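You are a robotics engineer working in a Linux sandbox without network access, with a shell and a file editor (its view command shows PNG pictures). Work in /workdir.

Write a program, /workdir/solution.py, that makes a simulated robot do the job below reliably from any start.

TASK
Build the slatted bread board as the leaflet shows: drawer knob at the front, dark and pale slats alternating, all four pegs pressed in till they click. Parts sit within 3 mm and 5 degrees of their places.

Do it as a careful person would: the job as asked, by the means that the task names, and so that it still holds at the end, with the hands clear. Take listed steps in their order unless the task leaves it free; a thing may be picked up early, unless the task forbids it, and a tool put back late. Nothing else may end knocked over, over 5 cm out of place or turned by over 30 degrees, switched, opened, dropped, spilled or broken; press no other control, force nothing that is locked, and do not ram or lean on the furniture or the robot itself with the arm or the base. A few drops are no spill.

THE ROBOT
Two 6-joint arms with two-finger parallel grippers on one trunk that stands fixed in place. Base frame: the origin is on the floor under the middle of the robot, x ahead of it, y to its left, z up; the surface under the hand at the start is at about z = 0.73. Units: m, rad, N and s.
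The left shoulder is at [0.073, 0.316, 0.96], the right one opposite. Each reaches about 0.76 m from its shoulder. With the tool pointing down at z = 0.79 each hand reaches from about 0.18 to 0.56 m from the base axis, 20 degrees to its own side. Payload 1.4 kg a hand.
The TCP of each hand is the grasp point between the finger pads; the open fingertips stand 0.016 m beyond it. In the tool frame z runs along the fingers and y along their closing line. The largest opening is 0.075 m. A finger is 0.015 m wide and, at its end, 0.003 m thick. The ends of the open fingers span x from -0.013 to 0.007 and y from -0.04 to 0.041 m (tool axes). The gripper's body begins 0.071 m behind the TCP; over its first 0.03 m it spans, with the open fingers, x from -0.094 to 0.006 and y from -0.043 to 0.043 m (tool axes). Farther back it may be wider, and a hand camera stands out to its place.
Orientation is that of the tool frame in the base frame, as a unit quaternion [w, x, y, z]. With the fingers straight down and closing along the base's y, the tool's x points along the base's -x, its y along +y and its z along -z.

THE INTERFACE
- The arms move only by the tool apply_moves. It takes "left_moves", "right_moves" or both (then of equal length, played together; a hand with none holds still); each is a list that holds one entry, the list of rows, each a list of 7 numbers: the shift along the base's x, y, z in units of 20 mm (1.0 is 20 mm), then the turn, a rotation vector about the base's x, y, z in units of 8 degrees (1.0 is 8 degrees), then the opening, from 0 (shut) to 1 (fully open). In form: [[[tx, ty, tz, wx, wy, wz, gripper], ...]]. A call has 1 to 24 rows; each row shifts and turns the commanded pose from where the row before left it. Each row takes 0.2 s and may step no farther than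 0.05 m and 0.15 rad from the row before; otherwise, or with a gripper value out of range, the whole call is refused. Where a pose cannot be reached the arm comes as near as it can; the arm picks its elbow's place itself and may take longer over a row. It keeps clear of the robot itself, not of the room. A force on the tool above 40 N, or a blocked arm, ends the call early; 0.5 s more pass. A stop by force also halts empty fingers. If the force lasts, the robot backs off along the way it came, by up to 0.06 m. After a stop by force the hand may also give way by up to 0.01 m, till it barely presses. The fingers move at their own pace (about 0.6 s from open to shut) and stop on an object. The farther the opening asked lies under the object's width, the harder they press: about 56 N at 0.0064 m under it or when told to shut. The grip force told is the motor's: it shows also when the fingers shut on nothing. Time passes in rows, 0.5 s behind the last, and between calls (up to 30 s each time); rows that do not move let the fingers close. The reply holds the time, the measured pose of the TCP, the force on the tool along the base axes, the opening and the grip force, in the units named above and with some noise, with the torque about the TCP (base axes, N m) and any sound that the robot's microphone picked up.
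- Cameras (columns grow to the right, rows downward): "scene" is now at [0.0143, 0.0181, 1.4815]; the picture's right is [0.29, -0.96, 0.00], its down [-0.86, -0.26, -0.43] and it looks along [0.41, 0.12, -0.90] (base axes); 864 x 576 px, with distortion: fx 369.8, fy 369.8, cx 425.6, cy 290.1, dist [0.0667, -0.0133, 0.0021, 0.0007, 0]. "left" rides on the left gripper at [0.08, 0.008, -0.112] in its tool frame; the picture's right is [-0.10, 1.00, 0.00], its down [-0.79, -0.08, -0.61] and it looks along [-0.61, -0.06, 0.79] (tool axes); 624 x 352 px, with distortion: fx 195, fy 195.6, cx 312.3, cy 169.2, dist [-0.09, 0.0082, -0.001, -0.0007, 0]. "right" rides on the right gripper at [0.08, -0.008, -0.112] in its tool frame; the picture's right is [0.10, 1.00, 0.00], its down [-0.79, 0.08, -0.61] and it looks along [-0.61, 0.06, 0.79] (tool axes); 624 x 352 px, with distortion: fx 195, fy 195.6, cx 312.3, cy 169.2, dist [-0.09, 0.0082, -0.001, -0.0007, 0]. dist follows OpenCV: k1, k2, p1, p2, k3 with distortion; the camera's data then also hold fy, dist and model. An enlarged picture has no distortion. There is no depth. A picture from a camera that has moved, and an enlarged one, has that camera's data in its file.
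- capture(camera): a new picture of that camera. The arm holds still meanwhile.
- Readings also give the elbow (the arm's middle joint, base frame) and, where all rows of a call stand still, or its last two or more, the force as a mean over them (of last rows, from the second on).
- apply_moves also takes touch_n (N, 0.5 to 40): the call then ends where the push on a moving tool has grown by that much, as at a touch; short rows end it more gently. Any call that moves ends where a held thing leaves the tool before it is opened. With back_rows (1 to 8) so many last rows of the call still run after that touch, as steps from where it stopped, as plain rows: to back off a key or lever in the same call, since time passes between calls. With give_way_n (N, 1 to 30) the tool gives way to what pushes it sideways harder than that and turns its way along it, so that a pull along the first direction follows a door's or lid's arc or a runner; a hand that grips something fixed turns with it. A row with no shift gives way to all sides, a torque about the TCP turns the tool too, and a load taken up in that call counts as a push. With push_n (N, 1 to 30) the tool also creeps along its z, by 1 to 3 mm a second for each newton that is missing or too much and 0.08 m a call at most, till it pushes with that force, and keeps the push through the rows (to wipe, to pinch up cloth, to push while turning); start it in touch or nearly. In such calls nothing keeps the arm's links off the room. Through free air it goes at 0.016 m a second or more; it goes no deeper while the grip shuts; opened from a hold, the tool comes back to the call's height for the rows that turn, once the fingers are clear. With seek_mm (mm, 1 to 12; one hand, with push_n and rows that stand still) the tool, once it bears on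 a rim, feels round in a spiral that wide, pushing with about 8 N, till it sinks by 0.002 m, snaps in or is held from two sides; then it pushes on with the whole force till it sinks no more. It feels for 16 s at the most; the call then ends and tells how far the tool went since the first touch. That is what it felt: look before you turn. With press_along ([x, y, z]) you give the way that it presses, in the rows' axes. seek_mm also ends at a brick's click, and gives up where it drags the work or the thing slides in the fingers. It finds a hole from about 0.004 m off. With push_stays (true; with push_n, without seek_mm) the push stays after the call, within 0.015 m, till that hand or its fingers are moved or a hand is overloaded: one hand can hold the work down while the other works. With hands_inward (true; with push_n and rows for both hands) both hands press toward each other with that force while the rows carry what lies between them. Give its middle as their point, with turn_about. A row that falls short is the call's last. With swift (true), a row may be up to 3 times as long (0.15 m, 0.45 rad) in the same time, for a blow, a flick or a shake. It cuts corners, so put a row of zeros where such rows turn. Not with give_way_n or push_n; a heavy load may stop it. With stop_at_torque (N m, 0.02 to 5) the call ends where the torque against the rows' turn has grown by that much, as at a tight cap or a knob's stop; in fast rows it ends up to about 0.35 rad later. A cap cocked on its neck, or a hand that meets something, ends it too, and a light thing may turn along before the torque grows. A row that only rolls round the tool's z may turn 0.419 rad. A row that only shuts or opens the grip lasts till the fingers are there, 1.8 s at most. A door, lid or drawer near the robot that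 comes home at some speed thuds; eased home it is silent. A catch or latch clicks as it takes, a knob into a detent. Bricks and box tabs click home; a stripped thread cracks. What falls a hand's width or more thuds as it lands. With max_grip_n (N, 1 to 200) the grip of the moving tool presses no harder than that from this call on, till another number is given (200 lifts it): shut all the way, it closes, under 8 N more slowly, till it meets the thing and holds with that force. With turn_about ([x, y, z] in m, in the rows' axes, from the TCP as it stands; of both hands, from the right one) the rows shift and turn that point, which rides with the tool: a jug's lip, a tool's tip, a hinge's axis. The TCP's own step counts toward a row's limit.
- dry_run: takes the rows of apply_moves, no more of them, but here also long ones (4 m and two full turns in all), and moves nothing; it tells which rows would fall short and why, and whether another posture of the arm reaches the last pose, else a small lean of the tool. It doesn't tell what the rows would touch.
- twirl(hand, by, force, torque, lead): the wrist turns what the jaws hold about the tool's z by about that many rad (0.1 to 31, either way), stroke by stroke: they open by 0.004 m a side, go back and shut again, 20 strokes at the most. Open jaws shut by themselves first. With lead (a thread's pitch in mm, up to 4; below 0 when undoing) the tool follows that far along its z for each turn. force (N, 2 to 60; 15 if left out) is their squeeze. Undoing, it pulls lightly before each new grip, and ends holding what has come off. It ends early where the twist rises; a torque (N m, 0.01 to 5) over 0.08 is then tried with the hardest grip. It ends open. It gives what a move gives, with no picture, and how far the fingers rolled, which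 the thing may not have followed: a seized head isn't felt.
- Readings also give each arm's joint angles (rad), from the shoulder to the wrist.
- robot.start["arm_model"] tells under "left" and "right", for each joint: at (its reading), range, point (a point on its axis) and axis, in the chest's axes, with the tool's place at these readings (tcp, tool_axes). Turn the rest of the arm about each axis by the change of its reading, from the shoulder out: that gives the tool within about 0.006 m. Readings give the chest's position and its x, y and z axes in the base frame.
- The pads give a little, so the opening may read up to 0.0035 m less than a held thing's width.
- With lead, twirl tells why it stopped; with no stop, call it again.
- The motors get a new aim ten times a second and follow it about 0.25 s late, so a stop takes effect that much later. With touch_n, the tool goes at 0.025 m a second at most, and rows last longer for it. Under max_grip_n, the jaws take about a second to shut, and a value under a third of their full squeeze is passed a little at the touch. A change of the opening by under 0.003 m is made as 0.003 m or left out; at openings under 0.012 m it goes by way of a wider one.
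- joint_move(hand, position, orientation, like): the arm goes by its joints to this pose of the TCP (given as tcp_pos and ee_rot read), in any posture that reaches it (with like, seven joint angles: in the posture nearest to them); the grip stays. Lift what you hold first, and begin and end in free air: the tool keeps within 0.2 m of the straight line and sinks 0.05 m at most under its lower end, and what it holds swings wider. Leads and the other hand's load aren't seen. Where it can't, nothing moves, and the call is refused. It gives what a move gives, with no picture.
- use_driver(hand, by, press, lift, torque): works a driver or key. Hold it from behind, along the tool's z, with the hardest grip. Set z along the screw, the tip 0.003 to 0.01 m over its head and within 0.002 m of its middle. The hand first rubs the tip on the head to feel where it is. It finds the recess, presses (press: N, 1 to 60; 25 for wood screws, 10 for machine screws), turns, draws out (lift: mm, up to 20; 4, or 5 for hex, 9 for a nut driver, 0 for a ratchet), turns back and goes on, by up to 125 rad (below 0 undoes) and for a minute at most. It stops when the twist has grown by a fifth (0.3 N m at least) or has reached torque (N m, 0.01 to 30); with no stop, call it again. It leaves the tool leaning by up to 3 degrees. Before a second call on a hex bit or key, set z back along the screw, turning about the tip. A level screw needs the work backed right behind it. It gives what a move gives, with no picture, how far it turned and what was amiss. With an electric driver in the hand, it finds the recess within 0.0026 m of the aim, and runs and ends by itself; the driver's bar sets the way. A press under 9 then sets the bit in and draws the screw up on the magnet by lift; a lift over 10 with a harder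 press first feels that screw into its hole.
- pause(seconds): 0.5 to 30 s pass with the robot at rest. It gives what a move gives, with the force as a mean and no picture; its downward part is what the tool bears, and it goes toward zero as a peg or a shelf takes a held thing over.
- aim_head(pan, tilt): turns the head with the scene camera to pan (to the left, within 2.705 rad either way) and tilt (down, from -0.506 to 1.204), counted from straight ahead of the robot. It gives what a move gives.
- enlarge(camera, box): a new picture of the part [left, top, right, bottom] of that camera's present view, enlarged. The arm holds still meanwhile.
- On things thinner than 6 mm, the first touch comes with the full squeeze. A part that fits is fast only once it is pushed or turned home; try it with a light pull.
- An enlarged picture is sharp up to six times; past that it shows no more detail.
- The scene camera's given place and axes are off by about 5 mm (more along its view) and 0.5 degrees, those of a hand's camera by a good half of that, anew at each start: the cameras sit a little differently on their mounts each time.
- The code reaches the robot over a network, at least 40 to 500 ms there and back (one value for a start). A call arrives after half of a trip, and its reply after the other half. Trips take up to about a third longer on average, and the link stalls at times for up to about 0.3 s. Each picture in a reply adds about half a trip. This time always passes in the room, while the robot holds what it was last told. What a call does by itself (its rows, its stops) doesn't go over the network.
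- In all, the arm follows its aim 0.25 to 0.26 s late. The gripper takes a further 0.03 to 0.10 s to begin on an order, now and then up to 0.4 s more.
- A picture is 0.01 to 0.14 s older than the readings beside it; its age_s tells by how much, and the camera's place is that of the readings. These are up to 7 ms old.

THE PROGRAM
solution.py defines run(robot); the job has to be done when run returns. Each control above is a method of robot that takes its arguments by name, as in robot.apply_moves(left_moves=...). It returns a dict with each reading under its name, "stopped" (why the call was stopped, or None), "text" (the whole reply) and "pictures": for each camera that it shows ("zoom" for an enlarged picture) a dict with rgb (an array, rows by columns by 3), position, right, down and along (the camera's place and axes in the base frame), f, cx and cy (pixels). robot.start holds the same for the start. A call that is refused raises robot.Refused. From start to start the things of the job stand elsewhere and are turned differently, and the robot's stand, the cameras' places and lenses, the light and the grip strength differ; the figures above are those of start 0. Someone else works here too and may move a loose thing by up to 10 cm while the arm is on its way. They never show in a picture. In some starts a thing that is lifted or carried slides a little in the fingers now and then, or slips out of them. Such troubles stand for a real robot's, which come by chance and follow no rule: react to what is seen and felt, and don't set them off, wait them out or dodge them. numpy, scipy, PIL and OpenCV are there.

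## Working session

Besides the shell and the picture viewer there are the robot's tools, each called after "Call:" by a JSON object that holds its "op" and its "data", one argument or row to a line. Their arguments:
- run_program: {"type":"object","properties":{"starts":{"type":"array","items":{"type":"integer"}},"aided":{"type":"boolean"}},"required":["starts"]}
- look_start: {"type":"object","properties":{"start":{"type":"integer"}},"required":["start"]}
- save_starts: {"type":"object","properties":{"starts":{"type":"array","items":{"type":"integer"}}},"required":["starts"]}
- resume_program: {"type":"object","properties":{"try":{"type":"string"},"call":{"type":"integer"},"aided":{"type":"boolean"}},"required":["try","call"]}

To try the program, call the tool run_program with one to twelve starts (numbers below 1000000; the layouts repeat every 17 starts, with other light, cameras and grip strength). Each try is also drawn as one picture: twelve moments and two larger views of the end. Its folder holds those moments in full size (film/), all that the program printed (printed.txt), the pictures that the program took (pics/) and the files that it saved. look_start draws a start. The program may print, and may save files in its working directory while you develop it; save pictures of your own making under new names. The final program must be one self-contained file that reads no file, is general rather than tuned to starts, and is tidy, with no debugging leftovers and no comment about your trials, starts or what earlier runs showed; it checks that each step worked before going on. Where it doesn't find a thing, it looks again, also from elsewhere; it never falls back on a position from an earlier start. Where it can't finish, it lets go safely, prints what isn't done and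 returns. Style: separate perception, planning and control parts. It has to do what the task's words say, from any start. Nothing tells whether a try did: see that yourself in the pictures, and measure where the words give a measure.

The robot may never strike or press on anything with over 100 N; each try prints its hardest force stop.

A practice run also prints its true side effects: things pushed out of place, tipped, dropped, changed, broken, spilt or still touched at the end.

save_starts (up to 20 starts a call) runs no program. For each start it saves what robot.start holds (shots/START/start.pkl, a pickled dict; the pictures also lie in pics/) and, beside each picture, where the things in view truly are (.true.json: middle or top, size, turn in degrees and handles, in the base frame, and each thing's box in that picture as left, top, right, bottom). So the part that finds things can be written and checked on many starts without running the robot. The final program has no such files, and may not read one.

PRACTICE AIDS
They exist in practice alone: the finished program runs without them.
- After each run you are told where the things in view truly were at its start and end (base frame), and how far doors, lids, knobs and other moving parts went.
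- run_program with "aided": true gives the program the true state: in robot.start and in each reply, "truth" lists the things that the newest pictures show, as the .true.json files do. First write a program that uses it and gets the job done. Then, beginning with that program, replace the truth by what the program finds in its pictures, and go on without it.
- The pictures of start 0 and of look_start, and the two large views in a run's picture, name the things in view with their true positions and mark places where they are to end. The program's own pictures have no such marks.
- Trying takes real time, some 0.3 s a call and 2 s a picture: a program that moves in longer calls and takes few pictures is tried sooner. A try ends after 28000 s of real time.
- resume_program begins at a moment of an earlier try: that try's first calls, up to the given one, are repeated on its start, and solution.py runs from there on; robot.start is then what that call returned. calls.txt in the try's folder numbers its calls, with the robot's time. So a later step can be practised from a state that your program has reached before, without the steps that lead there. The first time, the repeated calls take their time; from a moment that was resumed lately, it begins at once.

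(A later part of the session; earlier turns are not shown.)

```bash
cd /workdir && cat src/40_plan.py src/50_control.py
```

```text
# ---------------------------------------------------------------------------
# Planning: grasps, resting places and routes
# ---------------------------------------------------------------------------

# site: a frame on the part at the fingertips' level, with y along what is gripped;
# shifts: where along it to grip, toward the hand's camera (best first, then the range);
# spares: by how much the fingers open beyond the width, if there is room
Grip = namedtuple("Grip", "width site shifts spares rolls")
SLAT_GRIP = Grip(12, pose((0, 0, 2 * MM)), (25, -20, 50), (14, 7), (0, 8, 15, 22))
GRIPS = {
    "rail": Grip(24, pose((0, 0, 7 * MM)), (35, -15, 70), (20, 9), (0, 8)),
    "back": Grip(16, pose((0, 0, 12.5 * MM)), (5, -25, 45), (18, 9), (0, 8, 15, 22)),
    "drawer": Grip(8.8, flat_pose(0, -111.25 * MM, 7 * MM, np.pi / 2), (30, -55, 55), (16, 8), (0, 8)),
    "dark": SLAT_GRIP,
    "pale": SLAT_GRIP,
    "keeper": Grip(24, pose((0, 0, 3 * MM)), (35, -15, 70), (14, 7), (0, 8, 14, 20)),
    "peg": Grip(16, pose((0, 0, 56 * MM)), None, (12, 7), (0,)),
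}
ONTO = pose(R=np.array([[0.0, 1, 0], [1, 0, 0], [0, 0, -1]]))
TIP = 16 * MM
FINGERTIP = np.array([5, 0, 15.5]) * MM
HOVER = 45 * MM
LETTING_GO = 6 * MM

# Tool poses in a part's frame, what each costs in sight and hold, and the width that it grips
Grasps = namedtuple("Grasps", "poses costs widths")
# rest is where the part is to be put down for a new grasp, or None
Move = namedtuple("Move", "cost hand part grasp width roll rest")
# A flat strip that is taken with a roll stays cocked between the pads
REGRASP_COST, COCKING_COST, WEDGING_COST = 5.0, 10.0, 12.0


def bar_grasps(grip):
    best, first, last = grip.shifts
    for pitch, shift, spin in itertools.product(range(-30, 36, 5), range(first, last + 1, 10), (0, np.pi)):
        tips = pose((0, shift * MM, 6 * MM * abs(np.sin(pitch * DEG))))
        yield (grip.site @ turn(z=spin) @ tips @ ONTO @ turn(y=-pitch * DEG) @ pose((0, 0, -TIP)),
               abs(pitch) / 15 + (max(abs(pitch) - 15, 0) / 12) ** 2 + ((shift - best) / 25) ** 2,
               grip.width * MM)


def head_grasps(grip):
    """With the pitch at zero the peg points along the fingers; above zero the camera sees its tip."""
    for pitch, spin in itertools.product(range(-10, 61, 5), range(0, 360, 20)):
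        depth = (2.7 if 25 <= pitch < 65 else 4.5) * MM
        yield (grip.site @ turn(z=spin * DEG) @ ONTO @ turn(y=-pitch * DEG) @ pose((0, 0, depth - TIP)),
               abs(pitch - 15) / 20 + max(pitch - 25, 0) / 10 + max(pitch - 50, 0) / 4, grip.width * MM)


def lying_grasps():
    """Ways to lift a lying peg out of a tight spot: by its head, by its shaft or between its ends."""
    holds, spots = [], ((56, 16, 0), (60, 16, 0.7), (16, 8, 1), (7, 8, 1.3))
    for (z, width, cost), pitch, lean, spin in itertools.product(
            spots, range(55, 130, 10), (0, 10, -10, 20, -20), (0, np.pi)):
        holds.append((pose((0, 0, z * MM)) @ turn(z=lean * DEG) @ ONTO @ turn(y=pitch * DEG) @ turn(z=spin),
                      cost + abs(pitch - 85) / 25 + abs(lean) / 8, width * MM))
    for lean, flip in itertools.product(range(-30, 31, 6), (1, -1)):
        holds.append((pose((0, 0, PEG_LENGTH / 2 * MM)) @ turn(z=lean * DEG) @ ONTO @ turn(y=np.pi / 2)
                      @ turn(z=flip * np.pi / 2), 2.5 + abs(lean) / 12, PEG_LENGTH * MM))
    for T, cost, width in holds:
        lying = lying_peg(0, 0, 0, 0) @ T
        T = T @ pose((-np.clip(-12 * lying[2, 0], -3, 3) * MM, 0, 0))
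        corners = [(x * MM, y * (width / 2 + 6 * MM), 0) for x in (-5.3, 6.5) for y in (-1, 1)]
        height = carry(lying_peg(0, 0, 0, 0) @ T, corners)[:, 2].min()
        depth = min((height - 0.7 * MM) / -lying[2, 2], 5 * MM)
        if depth > 0.8 * MM:
            yield T @ pose((0, 0, depth - TIP)), cost + max(3 - depth / MM, 0), width


def tabulated(grasps):
    return Grasps(*map(np.array, zip(*grasps)))


GRASPS = {kind: tabulated((head_grasps if kind == "peg" else bar_grasps)(grip)) for kind, grip in GRIPS.items()}
LYING_GRASPS = tabulated(lying_grasps())
TOWING_GRASPS = tabulated(bar_grasps(GRIPS["rail"]._replace(shifts=(-25, -45, 85))))
SKINS = {kind: SHAPES[kind].skin(7 * MM) for kind in GRIPS}
FINGER_SKIN = np.vstack([(lambda p: p[p[:, 2] > -15 * MM])(FINGERS[1].skin(3 * MM)),
                         (lambda p: p[p[:, 2] <= -15 * MM])(FINGERS[1].skin(9 * MM))])
BODY_SKIN = np.vstack([PALM.skin(16 * MM), CAMERA_ARM.skin(12 * MM)])


def gripper_points(opening, wedging=False):
    """Points on the gripper, and the room that each wants around it.

    Wedging fingers need room for their tips alone: farther up they may nudge a loose thing aside.
    """
    finger = FINGER_SKIN + (0, opening / 2, 0)
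    points = np.vstack([finger, finger * (1, -1, 1), BODY_SKIN])
    up = TIP - points[:, 2]
    wanted = np.clip(0.9 * MM + 0.06 * up, 0, 7 * MM)
    return points, np.where(wedging & (up < 35 * MM), 0.5 * MM - 0.25 * up, wanted)


def off_the_trunk(points):
    """How far points are from the robot's own column and shoulders."""
    x, y, z = points.T
    return np.minimum(np.hypot(x, y) - 0.17, np.max([x - 0.135, np.abs(y) - 0.44, z - 0.97], 0)).min()


def off_the_mats(rests):
    """Parts show less well against the bare table."""
    return 1.5 * (rests[:, 2, 3] < TABLE_Z + 6 * MM)


class Planner:
    """Chooses how to take parts and where to put them, clear of all that is on the table."""

    def __init__(self, hands, table):
        self.hands, self.table = hands, table

    def margin(self, points):
        """How far points in the room are within the fence and off the robot's trunk."""
        (right, left, ahead), low, high = self.table.fence, points.min(0), points.max(0)
        return min(low[1] - right, left - high[1], ahead - high[0], off_the_trunk(points))

    def into_bounds(self, points, margin):
        """The level shift that gives points such a margin."""
        (right, left, ahead), low, high = self.table.fence, points.min(0), points.max(0)
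        return (1.2 * max(margin - off_the_trunk(points), 0) - max(margin + high[0] - ahead, 0),
                max(margin + right - low[1], 0) - max(margin + high[1] - left, 0))

    def gap(self, points, wanted, without=()):
        """By how much points in the room miss the table and all on it, beyond the room they want."""
        wanted = np.broadcast_to(wanted, len(points))
        gap = (points[:, 2] - TABLE_Z - wanted).min()
        near = points[:, 2] - wanted < TABLE_Z + 0.11
        points, wanted = points[near], wanted[near]
        for body in self.table.obstacles() if len(points) else ():
            if body in without:
                continue
            local, (a, b) = carry(inverse(body.T), points), body.shape.bounds
            if body.kind in ROUND:
                local = np.c_[np.hypot(local[:, 0], local[:, 1]), 0 * local[:, 1], local[:, 2]]
            some = np.maximum(a - local, local - b).max(1) - wanted < gap
            if some.any():
                blocks, local = body.shape.blocks, local[some, None]
                outside = np.maximum(blocks[:, 0] - local, local - blocks[:, 1]).max(2).min(1)
                gap = min(gap, (outside - wanted[some]).min())
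        return gap

    def clear(self, T, opening, without=(), wedging=False):
        points, wanted = gripper_points(opening, wedging)
        points = carry(T, points)
        return self.margin(points) > 7 * MM and self.gap(points, wanted, without) > 0

    @staticmethod
    def strain(hand, T):
        """The cost of working at tool poses: higher where a step went wrong, infinite out of reach."""
        room = hand.model.room(T)
        above = hand.model.room(pose(UP * 0.6 * HOVER) @ T)
        cost = (np.maximum(0.22 - room, 0) / 0.1) ** 2 + (np.maximum(0.11 - room, 0) / 0.035) ** 2
        for bad in hand.mishaps:
            cost = cost + 2.0 * ((np.linalg.norm(T[..., :2, 3] - bad[:2, 3], axis=-1) < 15 * MM)
                                 & (np.linalg.norm(T[..., :3, :3] - bad[:3, :3], axis=(-1, -2)) < 0.2))
        return np.where((room > 0.025) & (above > 0), cost, np.inf)

    @staticmethod
    def rolled(part, grasp, roll):
        """The tool's pose for a grasp, leant about the part's length; the part then follows."""
        site = GRIPS[part.kind].site @ pose((0, 0, 4 * MM))
        return part.T @ site @ turn(y=roll * DEG) @ inverse(site) @ grasp

    def picks(self, hand, part, grasps):
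        """For each grasp of a part where it lies: the cost, and the roll that it needs."""
        rolls = np.array([sign * r for r in GRIPS[part.kind].rolls for sign in (1, -1)][1:])
        cost = np.array([self.strain(hand, self.rolled(part, grasps.poses, r)) + abs(r) / 3.5 for r in rolls])
        if part.kind == "peg" and grasps is not LYING_GRASPS:
            cost[:, np.abs((part.T @ grasps.poses)[:, 2, 1]) > 0.12] = np.inf
        return cost.min(0) + grasps.costs, rolls[cost.argmin(0)]

    def opening_for(self, part, T, width):
        """The widest opening with which the fingers fit round a part, or None."""
        openings = (width + spare * MM for spare in GRIPS[part.kind].spares)
        return next((opening for opening in openings if self.clear(T, opening)), None)

    def tightness(self, part, grasp, roll, width):
        """What it costs to get the fingers round a part where it lies."""
        T = self.rolled(part, grasp, roll)
        if self.opening_for(part, T, width) is not None:
            return 0.0
        return WEDGING_COST if self.clear(T, width + LETTING_GO, wedging=True) else np.inf

    def can_leave(self, part, goal, grasp, width):
        """Whether the fingers fit, and can open, with a part at a goal."""
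        before = part.local
        part.put(goal)
        fits = self.clear(goal @ grasp, width + LETTING_GO)
        part.local = before
        return fits

    def direct(self, part, goals, grasps=None):
        """The cheapest way of taking a part to one of the goals in one grasp."""
        grasps, best = grasps or GRASPS[part.kind], None
        for hand in self.hands:
            (pick, rolls), tried = self.picks(hand, part, grasps), set()
            if part.kind == "keeper":
                pick = pick + COCKING_COST * (np.abs(rolls) > 10)
            total = pick + self.strain(hand, goals[:, None] @ grasps.poses)
            for _ in range(800):
                g, n = np.unravel_index(total.argmin(), total.shape)
                grasp, width = grasps.poses[n], grasps.widths[n]
                if total[g, n] >= (best.cost if best else np.inf):
                    break
                if n not in tried:
                    tried.add(n)
                    total[:, n] += self.tightness(part, grasp, rolls[n], width)
                elif not self.can_leave(part, goals[g], grasp, width):
                    total[g, n] = np.inf
                else:
                    best = Move(total[g, n], hand, part, grasp, width, rolls[n], None)
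        return best

    def rests(self, part):
        """Poses in which a part can be put down on something level and free."""
        low, high = self.table.area
        xs, ys = np.arange(low[0], high[0], 20 * MM), np.arange(low[1], high[1], 20 * MM)
        a, b = part.shape.bounds
        overhang = 0 if part.kind == "peg" else 5
        if part.kind == "peg":
            lying, a, b = lying_peg(0, 0, 0, 0), (-8 * MM, -31 * MM), (8 * MM, 31 * MM)
        else:
            lying = pose((-(a[0] + b[0]) / 2, -(a[1] + b[1]) / 2, 0))
            a, b = -(b - a) / 2, (b - a) / 2
        levels, blocked = self.table.floor_plan(part)
        outline = np.array([(x, y) for x in np.linspace(a[0] - 8 * MM, b[0] + 8 * MM, 5)
                            for y in np.linspace(a[1] - 8 * MM, b[1] + 8 * MM, 25)])
        middles, poses = np.array(list(itertools.product(xs, ys))), []
        for yaw in np.arange(0, 360, 15) * DEG:
            cells = self.table.cells(middles[:, None] + outline @ rotation(UP * yaw)[:2, :2].T)
            under, middle = levels[cells], levels[self.table.cells(middles)]
            level = np.abs(under - middle[:, None]) < MM
            bearing = level.reshape(len(middles), 5, 25)[:, :, overhang:25 - overhang].all((1, 2))
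            good = bearing & (level | (under < middle[:, None])).all(1) & ~blocked[cells].any(1)
            poses += [flat_pose(*xy, z, yaw) @ lying for xy, z in zip(middles[good], middle[good])]
        return np.array(poses).reshape(-1, 4, 4)

    def finishing(self, hand, part, goals, grasps):
        """For each grasp: the cost of leaving a part at the best of the goals."""
        costs = self.strain(hand, goals[:, None] @ grasps.poses)
        return np.array([next((costs[g, n] for g in np.argsort(costs[:, n])[:24] if np.isfinite(costs[g, n])
                               and self.can_leave(part, goals[g], grasp, width)), np.inf)
                         for n, (grasp, width) in enumerate(zip(grasps.poses, grasps.widths))]) + grasps.costs

    def by_way_of(self, part, goals):
        """The first of two moves that take a part to a goal with a new grasp in between."""
        first = second = GRASPS[part.kind]
        rests = self.rests(part)
        if not len(rests) or (part.kind == "peg" and part.T[2, 2] > 0.5):
            return None
        if part.kind == "peg":
            _, closing, pointing = (rests[0] @ second.poses)[:, 2, :3].T
            level = (np.abs(closing) < 0.12) & (pointing < -0.79)
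            first, second = LYING_GRASPS, Grasps(*(column[level] for column in second))
        rests = rests[np.random.default_rng(0).permutation(len(rests))[:1500]]
        way = np.linalg.norm(rests[:, :2, 3] - goals[0, :2, 3], axis=1) / 0.3 + off_the_mats(rests)
        picks = [self.picks(hand, part, first) for hand in self.hands]
        there = np.array([self.strain(hand, rests[:, None] @ first.poses) + pick
                          for hand, (pick, _) in zip(self.hands, picks)])
        on = np.array([self.strain(hand, rests[:, None] @ second.poses)
                       + self.finishing(hand, part, goals, second) for hand in self.hands])
        tried = set()
        for _ in range(1500):
            total = there.min((0, 2)) + on.min((0, 2)) + way
            k = total.argmin()
            if not np.isfinite(total[k]):
                break
            i, n = np.unravel_index(there[:, k].argmin(), there[:, k].shape)
            j, m = np.unravel_index(on[:, k].argmin(), on[:, k].shape)
            grasp, width, roll = first.poses[n], first.widths[n], picks[i][1][n]
            if (i, n) not in tried:
                tried.add((i, n))
                there[i, :, n] += self.tightness(part, grasp, roll, width)
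            elif not self.can_leave(part, rests[k], grasp, width):
                there[:, k, n] = np.inf
            elif not self.can_leave(part, rests[k], second.poses[m], second.widths[m] + 6 * MM):
                on[:, k, m] = np.inf
            else:
                return Move(total[k] + REGRASP_COST, self.hands[i], part, grasp, width, roll, rests[k])
        return None

    def move_for(self, parts, goals):
        """The next move that brings one of the parts toward one of the goals, or None."""
        moves = [m for m in (self.direct(part, goals) for part in parts) if m]
        for part in parts:
            if min([m.cost for m in moves if m.rest is None] + [np.inf]) > REGRASP_COST + 3 and all(
                    m.rest is None for m in moves):
                moves += [m for m in [self.by_way_of(part, goals)] if m]
        return min(moves, key=lambda move: move.cost, default=None)

    def goal_for(self, hand, goals, drop=4 * MM):
        """The number of the nearest goal that suits the way in which the load is held, or None.

        The fingers have to fit with the load no higher over the goal than it may drop.
        """
        part, opening = hand.load, hand.load_width + LETTING_GO
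        tools = goals @ inverse(part.local)
        way = np.linalg.norm(goals[:, :3, 3] - part.T[:3, 3], axis=1) / 0.3
        twist = np.linalg.norm(goals[:, :3, :3] - part.T[:3, :3], axis=(1, 2)) / 10
        costs = np.where(tools[:, 2, 2] < -0.4, self.strain(hand, tools), np.inf)
        costs += way + twist + off_the_mats(goals)
        return next((k for k in np.argsort(costs)[:800] if np.isfinite(costs[k])
                     and self.clear(shifted(tools[k], UP * drop), opening, [part])), None)

    def rest_for(self, hand):
        """A free place for the load as it is held; a peg that can't be laid down goes into an empty holder."""
        choices = [self.rests(hand.load)]
        if hand.load.kind == "peg":
            pegs = [peg.T[:3, 3] for peg in self.table.loose("peg")]
            empty = [holder for holder in self.table.of_kind("holder")
                     if all(np.linalg.norm(peg - holder.T[:3, 3]) > 5 * MM for peg in pegs)]
            choices.append(np.array([holder.T @ turn(z=spin * DEG)
                                     for holder in empty for spin in range(0, 360, 20)]))
        for drop, rests in itertools.product((4 * MM, 12 * MM), filter(len, choices)):
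            k = self.goal_for(hand, rests, drop)
            if k is not None:
                return rests[k]
        raise Setback("there is no place for the %s" % hand.load.kind)

    def press_for(self, peg):
        """The hand and the tool's pose for shut fingertips on a peg's head.

        The soft wrist gives way least if its joints stand straight over the fingertips.
        """
        head, options = carry(peg.T, (0, 0, PEG_LENGTH * MM)), []
        for hand, lean, yaw in itertools.product(self.hands, range(0, 31, 3), range(0, 360, 20)):
            kinematics = hand.model.kinematics
            sideways = unit(np.cross(head - kinematics.foot, UP))
            in_line = pose(R=aligning(unit(FINGERTIP - kinematics.wrist), UP))
            T = (pose(head) @ turn(*sideways * lean * DEG) @ turn(z=yaw * DEG)
                 @ ONTO @ in_line @ pose(-FINGERTIP))
            lever = np.abs(kinematics.jacobian(T, FINGERTIP)[2, 3:]).sum()
            options.append((self.strain(hand, T) + lever / (8 * MM) + 1.5 * hand.parked, hand, T))
        for cost, hand, T in sorted(options, key=lambda option: option[0]):
            if np.isfinite(cost) and self.clear(T, 0.0, [peg]):
                return hand, T
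        raise Setback("no hand can press the peg")

    def route(self, hand, goal):
        """Legs of tool poses from where the hand is to a goal: up, across as low as is safe, down."""
        start, (points, _) = hand.frame.T, gripper_points(hand.opening)
        if hand.load:
            points = np.vstack([points[::3], carry(hand.load.local, SKINS[hand.load.kind])])
        swing = yaw_of(goal @ inverse(start))
        ends = [carry(T, points) for T in (start, goal)]
        margin, options = min(14 * MM, *map(self.margin, ends)), []
        least_room = min(0.01, *hand.model.room(np.array([start, goal])) - 0.005)
        for height in min(end[:, 2].min() for end in ends) + np.arange(0, 0.16, 0.015):
            for winding in sorted(swing + np.array([0, 2, -2]) * np.pi, key=abs)[:2]:
                across = [self.eased(hand, T, points, height, margin)
                          for T in self.sweep(hand, start, goal, winding)]
                room = hand.model.room(np.array(across)).min() - least_room
                if room < -0.04:
                    continue
                gap = min(min(self.gap(passing, 14 * MM, [hand.load]), self.margin(passing) - margin + 3 * MM)
                          for passing in (carry(T, points) for T in across))
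                legs = [[start, across[0]], across, [across[-1], goal]]
                if gap > 0 and room > 0:
                    return legs
                if gap > -10 * MM:
                    options.append((min(gap, 0) + 0.25 * min(room, 0), legs))
        if not options:
            raise Setback("no clear way for the %s hand" % hand.side)
        return max(options, key=lambda option: option[0])[1]

    @staticmethod
    def sweep(hand, start, goal, winding):
        """Poses with the wrist on a straight line and the tool turning about the vertical."""
        wrist = hand.model.kinematics.wrist
        a, b = carry(start, wrist), carry(goal, wrist)
        rest = rotvec(inverse(turn(z=winding) @ start) @ goal)
        count = int(np.linalg.norm(b - a) / 0.02 + (abs(winding) + np.linalg.norm(rest)) / 0.12) + 2
        return [pose(a + t * (b - a), turn(z=t * winding) @ start @ turn(*t * rest)) @ pose(-wrist)
                for t in np.linspace(0, 1, count)]

    def eased(self, hand, T, points, height, margin):
        """A pose raised over a height and kept in bounds; a folded arm is let out, another leant outward."""
        kinematics, options = hand.model.kinematics, []
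        outward = unit((T[:3, 3] - kinematics.foot) * (1, 1, 0))
        folded = kinematics.joints(T)[2] > 2.2
        for step in range(16):
            eased = (shifted(T, outward * step * 4 * MM) if folded else
                     pose(T[:3, 3], turn(*np.cross(outward, UP) * step * 2 * DEG) @ T))
            eased[2, 3] += max(height - carry(eased, points)[:, 2].min(), 0)
            eased[:2, 3] += self.into_bounds(carry(eased, points), margin)
            options.append((hand.model.room(eased), eased))
            if options[-1][0] > 0.04:
                break
        return max(options, key=lambda option: option[0])[1]


# ---------------------------------------------------------------------------
# Control: one hand
# ---------------------------------------------------------------------------

FULL_OPENING = 75 * MM
ROW_SHIFT, ROW_TURN, ROWS_PER_CALL = 20 * MM, 8 * DEG, 24
FAST, GENTLE = 40 * MM, 8 * MM
SHORTFALL = re.compile(r"row (?P<row>\d+): .*?short by (?P<shift>[\d.]+) m and (?P<turn>[\d.]+) rad")


def between(A, B, t):
    return pose(A[:3, 3] + t * (B[:3, 3] - A[:3, 3]), A @ turn(*t * rotvec(inverse(A) @ B)))


def paced(poses, step, ease=True):
    """Poses for successive rows along a path; eased, it starts and ends at half speed."""
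    ways = [offset(A, B) for A, B in zip(poses, poses[1:])]
    angle = min(step / 0.08, 0.125)
    lengths = [max(np.linalg.norm(w[:3]) / step, np.linalg.norm(w[3:]) / angle, 1e-6) for w in ways]
    marks = np.r_[0, np.cumsum(lengths)]
    speeds = np.ones(int(np.ceil(marks[-1])))
    if ease and marks[-1] > 0.5:
        speeds = np.r_[0.5, speeds[1:], 0.5]
    places = np.interp(np.cumsum(speeds) / speeds.sum() * marks[-1], marks, np.arange(len(marks)))
    starts = np.minimum(places.astype(int), len(ways) - 1)
    return [between(poses[k], poses[k + 1], p - k) for k, p in zip(starts, places)]


class Hand:
    """Moves one arm to true poses, and knows where its fingers, camera and load are."""

    def __init__(self, robot, side):
        self.robot, self.side, start = robot, side, robot.start
        model = start["arm_model"][side]
        chest = pose(start["chest position"], np.array(start["chest axes"]).T)
        self.model = Calibration(Kinematics(model, chest))
        self.reading = self.command = chest @ pose(model["tcp"], np.array(model["tool_axes"]).T)
        self.lens = start["pictures"][side]
        self.mount = inverse(self.reading) @ camera_pose(self.lens)
        self.seen_at = self.reading
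        self.frame = Frame(self.reading)
        self.camera = Frame(self.mount, self.frame)
        self.fingers = {s: Body("robot", np.eye(4), self.frame, FINGERS[s], False) for s in FINGERS}
        self.bodies = [Body("robot", np.eye(4), self.frame, PALM, False), *self.fingers.values()]
        self.opening, self.load, self.parked, self.calibrated = FULL_OPENING, None, False, False
        self.load_width, self.shortfall, self.mishaps = 0.0, 0.0, []
        self.take_in(start)

    def take_in(self, reply):
        self.reply = reply
        self.reading = pose(reply[self.side + "_tcp_pos"], from_quaternion(reply[self.side + "_ee_rot"]))
        self.width, self.elbow = reply[self.side + "_width"], reply[self.side + "_elbow"]
        self.upthrust = reply[self.side + "_wrist_force"][2]
        self.frame.local = self.model.true(self.reading)
        for side, finger in self.fingers.items():
            finger.local = pose((0, side * self.width / 2, 0))

    def arm(self):
        """What else of the arm may hide things from the scene camera, roughly."""
        elbow = carry(inverse(self.frame.T), self.elbow) / MM
        shape = Shape().hull(CAMERA_ARM.corners / MM, "robot")
        shape.rod((-44, 0, -240), elbow, 45, "robot", outline=False)
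        return Body("robot", np.eye(4), self.frame, shape, False)

    def in_steps(self, targets):
        """Commands for successive rows that lead through some targets, none too long for a row or a joint."""
        steps = []
        for A, B in zip([self.command] + targets, targets):
            shift, twist = np.linalg.norm(offset(A, B).reshape(2, 3), axis=1)
            bend = np.ptp(self.model.kinematics.joints(np.array([A, B]))[:, 2])
            count = int(max(shift / 0.049, twist / 0.148, bend / 0.2)) + 1
            steps += [between(A, B, (k + 1) / count) for k in range(count)]
        return steps

    def row(self, A, B):
        shift, twist = B[:3, 3] - A[:3, 3], rotvec(B @ inverse(A))
        return np.r_[shift / ROW_SHIFT, twist / ROW_TURN, self.opening / FULL_OPENING].round(5).tolist()

    def play(self, poses, **options):
        """Rows through true poses; gives why they were stopped, or None. It goes on after a near miss."""
        steps = self.in_steps([self.model.reading(T) for T in poses])
        self.parked = False
        while steps:
            batch, steps = steps[:ROWS_PER_CALL], steps[ROWS_PER_CALL:]
            rows = [self.row(A, B) for A, B in zip([self.command] + batch, batch)]
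            self.take_in(self.robot.apply_moves(**{self.side + "_moves": [rows]}, **options))
            stopped, fell_short = self.reply["stopped"], "out of reach" in self.reply["text"]
            self.command = self.reading if stopped or fell_short or "push_n" in options else batch[-1]
            self.mind_load()
            if stopped:
                return stopped
            if fell_short:
                miss = SHORTFALL.search(self.reply["text"])
                if not miss or float(miss["shift"]) > 15 * MM or float(miss["turn"]) > 6 * DEG:
                    return "a pose was out of reach"
                steps = self.in_steps(batch[int(miss["row"]):] + steps)
        return None

    def heard_click(self):
        return any(sound in str(self.reply.get("heard")) for sound in ("click", "snap"))

    def mind_load(self):
        part = self.load
        if part and (self.width < self.load_width - 4 * MM or "left the tool" in (self.reply["stopped"] or "")):
            part.ride_on(None)
            self.load = None
            raise Setback("the %s slipped out of the fingers" % part.kind)

    def trace(self, poses, step=GENTLE):
        """Goes through poses that may bring it into light touch with the work."""
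        path = [self.aim] + list(poses)
        stopped = self.play([T for leg in zip(path, path[1:]) for T in paced(leg, step, ease=False)])
        if stopped:
            raise Setback(stopped)

    @property
    def aim(self):
        return self.model.true(self.command)

    def follow(self, legs, step=FAST):
        """Goes along paths in free air, and takes up half of what the arm then falls short by."""
        legs = [[self.aim] + legs[0][1:]] + legs[1:]
        stopped = self.play([T for leg in legs for T in paced(leg, step)])
        if stopped:
            raise Setback(stopped)
        self.shortfall, twist = np.linalg.norm(offset(self.command, self.reading).reshape(2, 3), axis=1)
        share = 1 / max(2, self.shortfall / (6 * MM), twist / (3 * DEG))
        self.command = between(self.command, self.reading, share)

    def go(self, T, step=FAST):
        self.follow([[self.aim, T]], step)

    def settle(self, T, points, tolerance, tries=4):
        """Goes to a pose till the given points of the tool are within tolerance of their places."""
        for _ in range(tries):
            miss = carry(self.frame.T, points) - carry(T, points)
            if np.linalg.norm(miss * (1, 1, 0.4), axis=1).max() < tolerance:
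                break
            self.go(T, GENTLE)
            if self.shortfall > 8 * MM:
                raise Setback("something holds the %s hand back" % self.side)

    def relax(self):
        """Stops pulling or pushing on whatever holds the hand back."""
        self.play(paced([self.aim, self.model.true(self.reading)], GENTLE, ease=False))

    def set_opening(self, opening):
        self.opening = opening
        return self.play([self.aim])

    def picture(self, box):
        """An enlarged picture from the hand's camera, once it is at rest; the hand's pose is taken from it."""
        for _ in range(4):
            picture = self.robot.enlarge(camera=self.side, box=list(box))["pictures"]["zoom"]
            before, self.reading = self.reading, camera_pose(picture) @ inverse(self.mount)
            shift, twist = np.linalg.norm(offset(before, self.reading).reshape(2, 3), axis=1)
            if shift < 2.3 * MM and twist < 0.4 * DEG:
                break
        self.model.drift(self.seen_at, self.reading)
        self.seen_at = self.reading
        self.frame.local = self.model.true(self.reading)
        return View(picture, self.camera)
```

```bash
cd /workdir && cat src/55_eyes.py
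```

```text
# ---------------------------------------------------------------------------
# Perception: taking pictures and keeping the table's model in step with them
# ---------------------------------------------------------------------------

WIDE_VIEW, TIP_VIEW = (60, 0, 564, 283), (222, 100, 402, 201)
FINE = (3 * MM, 1.9 * MM)
CLEARLY = 0.82  # share of a body's edges
PADS = pose((0, 0, 10 * MM))
SLID = spread((1, 0.6, 6), (2, 6, 3))


class Eyes:
    def __init__(self, robot, hands, table):
        self.robot, self.hands, self.table = robot, hands, table
        self.scene, self.lens, self.board_seen = None, None, None
        self.tiles, self.doubted = [], []

    def aim_head(self, pan, tilt):
        self.robot.aim_head(pan=pan, tilt=tilt)
        self.lens = self.robot.capture(camera="scene")["pictures"]["scene"]
        self.scene = Frame(camera_pose(self.lens))

    def scene_view(self, low, high):
        """An enlarged picture of a part of the table."""
        corners = [(x, y, z) for x, y in itertools.product(*zip(low, high)) for z in (TABLE_Z, 0.79)]
        uv = View(self.lens, self.scene).project(np.array(corners))[0]
        size = np.array(self.lens["rgb"].shape[1::-1])
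        box = np.r_[np.maximum(uv.min(0) - 4, 0), np.minimum(uv.max(0) + 4, size)]
        picture = self.robot.enlarge(camera="scene", box=box.tolist())["pictures"]["zoom"]
        return View(picture, self.scene)

    def scene_tiles(self):
        low, high = self.table.area
        ys = np.linspace(low[1], high[1], 5)
        return [self.scene_view((low[0], a), (high[0], b)) for a, b in zip(ys, ys[1:])]

    def first_survey(self):
        """Finds the mats, the base between them and the parts, and trues up the scene camera on them."""
        table = self.table
        table.bodies.clear()
        finder = Finder(PlanView([self.scene_view(*table.area)], *table.area), table.bodies)
        if len(finder.find("mat", 2, 0.3)) < 2:
            return False
        table.bound()
        self.tiles = self.scene_tiles()
        finder.plan = PlanView(self.tiles, *table.area)
        if not finder.find("base", 1, 0.45):
            return False
        base, = table.of_kind("base")
        if np.prod([mat.centre[1] - base.centre[1] for mat in table.of_kind("mat")]) > 0:
            return False
        table.base = base
        self.adjust(5 * MM, *FINE)
        finder.plan = PlanView(self.tiles, *table.area)
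        finder.find_kit()
        self.adjust(*FINE)
        self.board_seen = base.T
        table.add_racks()
        finder.racks = table.racks
        for body in filter(finder.unsound, table.of_kind(*RACKED)):
            table.bodies.remove(body)
            finder.find_near(body)
        return True

    def adjust(self, *reaches):
        free = {b: leeway(b, 4, 1.5) for b in self.table.bodies}
        Fit(self.tiles, self.table.bodies, {self.scene: spread(5, 0.5), **free}).refine(*reaches)

    def survey(self):
        """Looks anew for loose things that don't show clearly in their places, or that the
        hands keep missing, and for all that is lost."""
        table, shares = self.table, {}
        finder = Finder(PlanView(self.tiles, *table.area), table.bodies, table.racks)
        before = list(table.bodies)  # dev
        for body in table.loose("holder", *GRIPS):
            fit = Fit(self.tiles, table.bodies, {body: leeway(body, 2, 1)}, [body])
            share, count = fit.refine(4 * MM, *FINE).support()
            if body.misses and finder.replace(body, max(share + 0.08, CLEARLY)):
                continue
            if (share < 0.62 and count > 3) or body.misses > 1:
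                note("gone", body.kind, fit.support(), body.misses, body.centre / MM)
                fit.undo()
                if body.kind != "holder":
                    table.bodies.remove(body)
                    shares[body] = share
        finder.decoys = [body for body in shares if body.misses > 1]
        table.lost += [body for body in shares if body not in finder.decoys]
        for kind in dict.fromkeys(body.kind for body in table.lost):
            finder.find(kind, finder.lacks(kind), CLEARLY)
        for body in table.lost:
            if finder.lacks(body.kind) and not finder.find_near(body, 0.7):
                if shares.get(body, 0) > 0.5 and not body.misses:
                    finder.restore(body)
        finder.find_kit()
        for body, share in shares.items():
            if share > 0.4 and body.misses < 4 and finder.lacks(body.kind):
                finder.restore(body)
        table.lost = [body for body in table.lost if finder.lacks(body.kind) and body not in table.bodies]
        for b in table.bodies:  # dev
            if b not in before:  # dev
                note("found", b.kind, b.centre / MM, yaw_of(b.T) / DEG, b.T[2, :3] / DEG)

    def search(self, hand):
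        """Looks for the missing parts in a picture from a hand's camera."""
        table, view = self.table, self.look(hand)
        Finder(PlanView([view], *table.area), table.bodies, table.racks).find_kit()

    def view_table(self, whole):
        """New pictures of the board, or of all the table."""
        corners = self.table.base.corners[:, :2]
        self.tiles = (self.scene_tiles() if whole else
                      [self.scene_view(corners.min(0) - 0.03, corners.max(0) + 0.02)])
        return self.follow_board(whole)

    def stray_of(self, part):
        """How far a part of the board is seen to lie from where it is thought to."""
        fit = Fit(self.tiles, self.table.bodies, {part: leeway(part, 3, 1)}, [part])
        share = fit.search(9 * MM, 600).refine(4 * MM, *FINE).support()[0]
        note("check", part.kind, share, fit.strayed()[[0, 1, 5]] / spread(1, 1)[[0, 1, 5]])
        return share

    def support_for(self, part):
        """How well the pictures bear out that a part of the board lies just where it is thought to."""
        fit = Fit(self.tiles, self.table.bodies, {part: leeway(part, 0.3, 0.1)}, [part])
        share = fit.refine(*FINE).support()[0]
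        fit.undo()
        return share

    def follow_board(self, widely):
        """Finds the base with what is built on it: as last seen, or outward from where it is thought to be."""
        base, board, bodies = self.table.base, self.table.board(), self.table.bodies
        unsettled = "keeper" if any(b.kind == "dark" for b in board) else "drawer"
        loose = [b for b in board if b.kind == unsettled]
        firm = [b for b in board if b not in loose]
        was = base.T
        base.put(self.board_seen)
        best = unmoved = self.try_board(loose)
        trials = [t for t in itertools.product(range(-6, 7), range(-6, 7), range(-6, 7, 3))
                  if np.linalg.norm(t) <= (6 if widely else 1)]
        for x, y, swing in sorted(trials, key=np.linalg.norm):
            base.put(was @ flat_pose(20 * MM * x, 20 * MM * y, 0, 4 * DEG * swing))
            Fit(self.tiles, bodies, {base: leeway(base, 7, 4)}, firm).search(22 * MM, 1500).refine(5 * MM)
            Fit(self.tiles, bodies, {base: leeway(base, 3, 1)}, firm).search(8 * MM, 600)
            best = max(best, self.try_board(loose), key=lambda pair: pair[0])
            if best[0] > 0.62:
                break
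        base.put(was if best[0] <= 0.45 else unmoved[1] if unmoved[0] > best[0] - 0.05 else best[1])
        note("board", best[0], offset(was, base.T) / spread(1, 1), offset(self.board_seen, base.T)[[0, 1, 5]] / spread(1, 1)[[0, 1, 5]])
        self.board_seen = base.T
        return best[0] > 0.45

    def try_board(self, loose):
        """How well the pictures bear out the board about where it is put, and where just it is then."""
        base, bodies = self.table.base, self.table.bodies
        searches = [Fit(self.tiles, bodies, {b: leeway(b, 2, 0.6)}, [b]).search(8 * MM, 400) for b in loose]
        free = {b: leeway(b, 1.5, 0.5) for b in [base] + loose}
        fit = Fit(self.tiles, bodies, free, self.table.board())
        share, found = fit.refine(*FINE).support()[0], base.T
        for each in [fit] + searches:
            each.undo()
        note("try", share)
        return share, found

    def fit(self, hand, view, free, measured=None):
        return Fit([view], self.table.bodies + hand.bodies, free, measured)

    def look(self, hand, box=WIDE_VIEW, without=(), bent=False):
        """Takes a picture and finds the hand's place from what it shows.

        An arm that bears on something is bent: the picture then tells nothing about its joints.
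        """
        view = hand.picture(box)
        anchors = [b for b in self.table.bodies if b.trusted and b is not hand.load
                   and b not in without and view.shows(b.probes).any()]
        doubt = 1.3 * hand.model.doubt(hand.reading) + (spread(2, 0.8) if bent else spread(0.6, 0.1))
        trials = []
        for widening in (1, 2.5, 6):
            wider = np.minimum(widening * doubt, np.maximum(2.5 * doubt, spread(8, 2)))
            reach = np.clip(5 * wider[:3].max(), 8 * MM, 40 * MM)
            fit = self.fit(hand, view, {hand.frame: wider}, anchors)
            share, count = fit.search(reach, 1200 if reach < 20 * MM else 3000).refine(
                *[8 * MM] * int(reach > 20 * MM), 4 * MM, *FINE).support()
            merit = share * (count > 15) - 0.1 * (widening > 1 and hand.calibrated)
            trials.append((merit, wider, hand.frame.local))
            if merit <= 0.55:  # dev
                note("look?", share, count, fit.strayed() / spread(1, 1))
            fit.undo()
            if count <= 15 and hand.calibrated and widening == 1:
                return view
            if merit > 0.55:
                break
        merit, doubt, found = max(trials, key=lambda trial: trial[0])
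        if merit < 0.45:
            if box is not WIDE_VIEW:
                return view
            hand.model.loosen(4)
            raise Setback("the %s camera doesn't show what it should" % hand.side)
        hand.frame.local = found
        roots = dict.fromkeys(b.chain()[-1] for b in anchors)
        free = {b: leeway(b, 1.5 if b is self.table.base else 1, 0.3) for b in roots}
        fit = self.fit(hand, view, {hand.frame: doubt, **free}, anchors).refine(*FINE)
        seen = hand.frame.T
        fit.undo()
        if not bent:
            hand.model.update(hand.reading, seen, fit.covariance[:6, :6])
        hand.frame.local = seen if bent else hand.model.true(hand.reading)
        return view

    def close_box(self, hand, points):
        """The part of a hand camera's picture that holds some points."""
        uv = View(hand.lens, hand.camera).project(points)[0]
        middle, size = (uv.min(0) + uv.max(0)) / 2, np.array(hand.lens["rgb"].shape[1::-1])
        half = np.clip((np.ptp(uv, axis=0) / size).max() + 0.1, 0.4, 0.8) * size / 2
        middle = np.clip(middle, half, size - half)
        return np.r_[middle - half, middle + half].tolist()

    def find_fingers(self, hand):
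        """Measures where the hand's camera sits against the open fingertips."""
        view, seen = hand.picture(TIP_VIEW), hand.camera.T
        tips = Frame(hand.frame.T)
        fingers = [Body("finger", f.local, tips, f.shape) for f in hand.fingers.values()]
        fit = Fit([view], self.table.bodies + fingers, {tips: spread(3, 0.02)}, fingers)
        if fit.search(9 * MM, 800).refine(3 * MM, 1.5 * MM, 0.8 * MM).support()[0] < 0.6:
            return False
        hand.camera.local = inverse(tips.T) @ seen
        return True

    def find_part(self, hand, view, part, doubt, others=()):
        """Fits a part, with what rides on it, to a hand's picture; tells if that bears it out."""
        fit = Fit([view, *others], self.table.bodies + hand.bodies, {part: doubt},
                  [b for b in self.table.bodies if b is part or (b.trusted and part in b.chain())])
        reach = np.clip(3 * doubt[:3].max() + 0.2 * doubt[3:].max(), 6 * MM, 25 * MM)
        quality, nearby = fit.refine(4 * MM, *FINE).quality(part), part.local
        fit.undo()
        farther = fit.search(reach, 800).refine(4 * MM, *FINE).quality(part)
        if farther > quality + 0.05:
            quality = farther
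        else:
            part.local = nearby
        note("seen", part.kind, quality, farther, fit.strayed() / spread(1, 1))
        if quality < 0.38:
            fit.undo()
        return quality >= 0.38

    def mind_neighbours(self, hand, view):
        """Makes sure that the loose things near a hand are where they are thought to be."""
        for body in self.table.loose(*GRIPS):
            distance = np.linalg.norm((body.probes - hand.frame.T[:3, 3])[:, :2], axis=1).min()
            if distance < 0.16 and body not in self.doubted and view.shows(body.probes).any():
                fit = self.fit(hand, view, {body: leeway(body, 1.5, 0.7)}, [body])
                share, count = fit.refine(4 * MM, *FINE).support()
                fit.undo()
                if share < 0.3 and count >= 12:
                    self.doubted.append(body)
                    raise Setback("a %s has been moved" % body.kind)

    def second_view(self, hand):
        """The board and a hand's load from the scene camera, trued up on the board as it is known."""
        board = self.table.board()
        points = np.vstack([self.table.base.corners, hand.load.corners + (0.03, 0, 0)])[:, :2]
        view = self.scene_view(points.min(0) - 0.01, points.max(0) + 0.01)
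        view.frame = Frame(self.scene.T)
        fit = Fit([view], self.table.bodies + hand.bodies + [hand.arm()],
                  {view.frame: spread(2, 0.02)}, [body for body in board if body.trusted])
        share = fit.search(7 * MM, 400).refine(*FINE).support()[0]
        note("second", fit.support(), fit.strayed()[:3] / MM)
        return [view] if share > 0.45 else []

    def refit(self, hand, views, part):
        """Measures a part of the board in pictures where a hand and its arm may hide some of it."""
        fit = Fit(views, self.table.bodies + hand.bodies + [hand.arm()], {part: leeway(part, 1.5, 0.5)}, [part])
        share = fit.search(6 * MM, 400).refine(4 * MM, *FINE).support()[0]
        note("refit", fit.support(), fit.strayed()[[0, 1, 5]] / spread(1, 1)[[0, 1, 5]])
        if share < 0.5:
            fit.undo()

    def find_load(self, hand, views, doubt):
        """Measures how a part lies in the hand; doubt is along it, across it and upward.

        If the pictures bear that out poorly, the part may have slid down or swung between
        the pads. Tells whether they leave it believable that the part is where it is put.
        """
        part, closing = hand.load, hand.frame.T[:3, 1]
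        along = unit(np.cross(closing, UP))
        hold = Frame(PADS, hand.frame)
        hold.put(pose(hold.T[:3, 3], np.c_[along, closing, np.cross(along, closing)]))
        part.ride_on(hold)
        before = hold.local
        bodies = self.table.bodies + hand.bodies + [hand.arm()]
        fit = Fit(views, bodies, {hold: doubt}, [part])
        reach = max(2.5 * doubt[:3].max() + 0.2 * doubt[4], 5 * MM)
        share, count = fit.search(reach, 1200).refine(4 * MM, *FINE).support()
        best = hold.local if share > 0.3 else before
        note("held", share, [len(e.uv) for e in fit.edges], offset(before, hold.local) / spread(1, 1))
        if share < 0.7:
            hold.local = before @ pose(UP * -5 * MM)
            fit = Fit(views, bodies, {hold: SLID}, [part]).search(25 * MM, 3000)
            if_slid = fit.refine(8 * MM, 4 * MM, *FINE).support()[0]
            note("slid?", if_slid, [len(e.uv) for e in fit.edges], offset(before, hold.local) / spread(1, 1))
            if if_slid > max(share + 0.15, share + 16 / max(count, 1), 0.55):
                best, share = hold.local, if_slid
        hold.local = best
        part.ride_on(hand.frame)
        return share > 0.25 or count < 40

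    def find_depth(self, peg, views, others=()):
        """Finds how deep a peg stands in its hole; gives the share of its edges that is borne out."""
        def trial(z, lean):
            peg.local[2, 3] = z
            fit = Fit(views, self.table.bodies + list(others),
                      {peg: spread((0.7, 0.7, 1.2), (lean, lean, 0.01))}, [peg])
            if lean > 1:
                fit.search(5 * MM, 300)
            share, count = fit.refine(*FINE).support()
            found = peg.local[2, 3]
            fit.undo()
            return share * count / (count + 3) - 0.15 * (lean > 1), found

        trials = [trial(peg.local[2, 3], 2.5)]
        trials += [trial(z * MM, 0.01) for z in range(PEG_Z, RAIL_TOP + 6, 3)]
        share, peg.local[2, 3] = max(trials)
        note("depth", share, peg.local[:3, 3] / MM)
        return share
```

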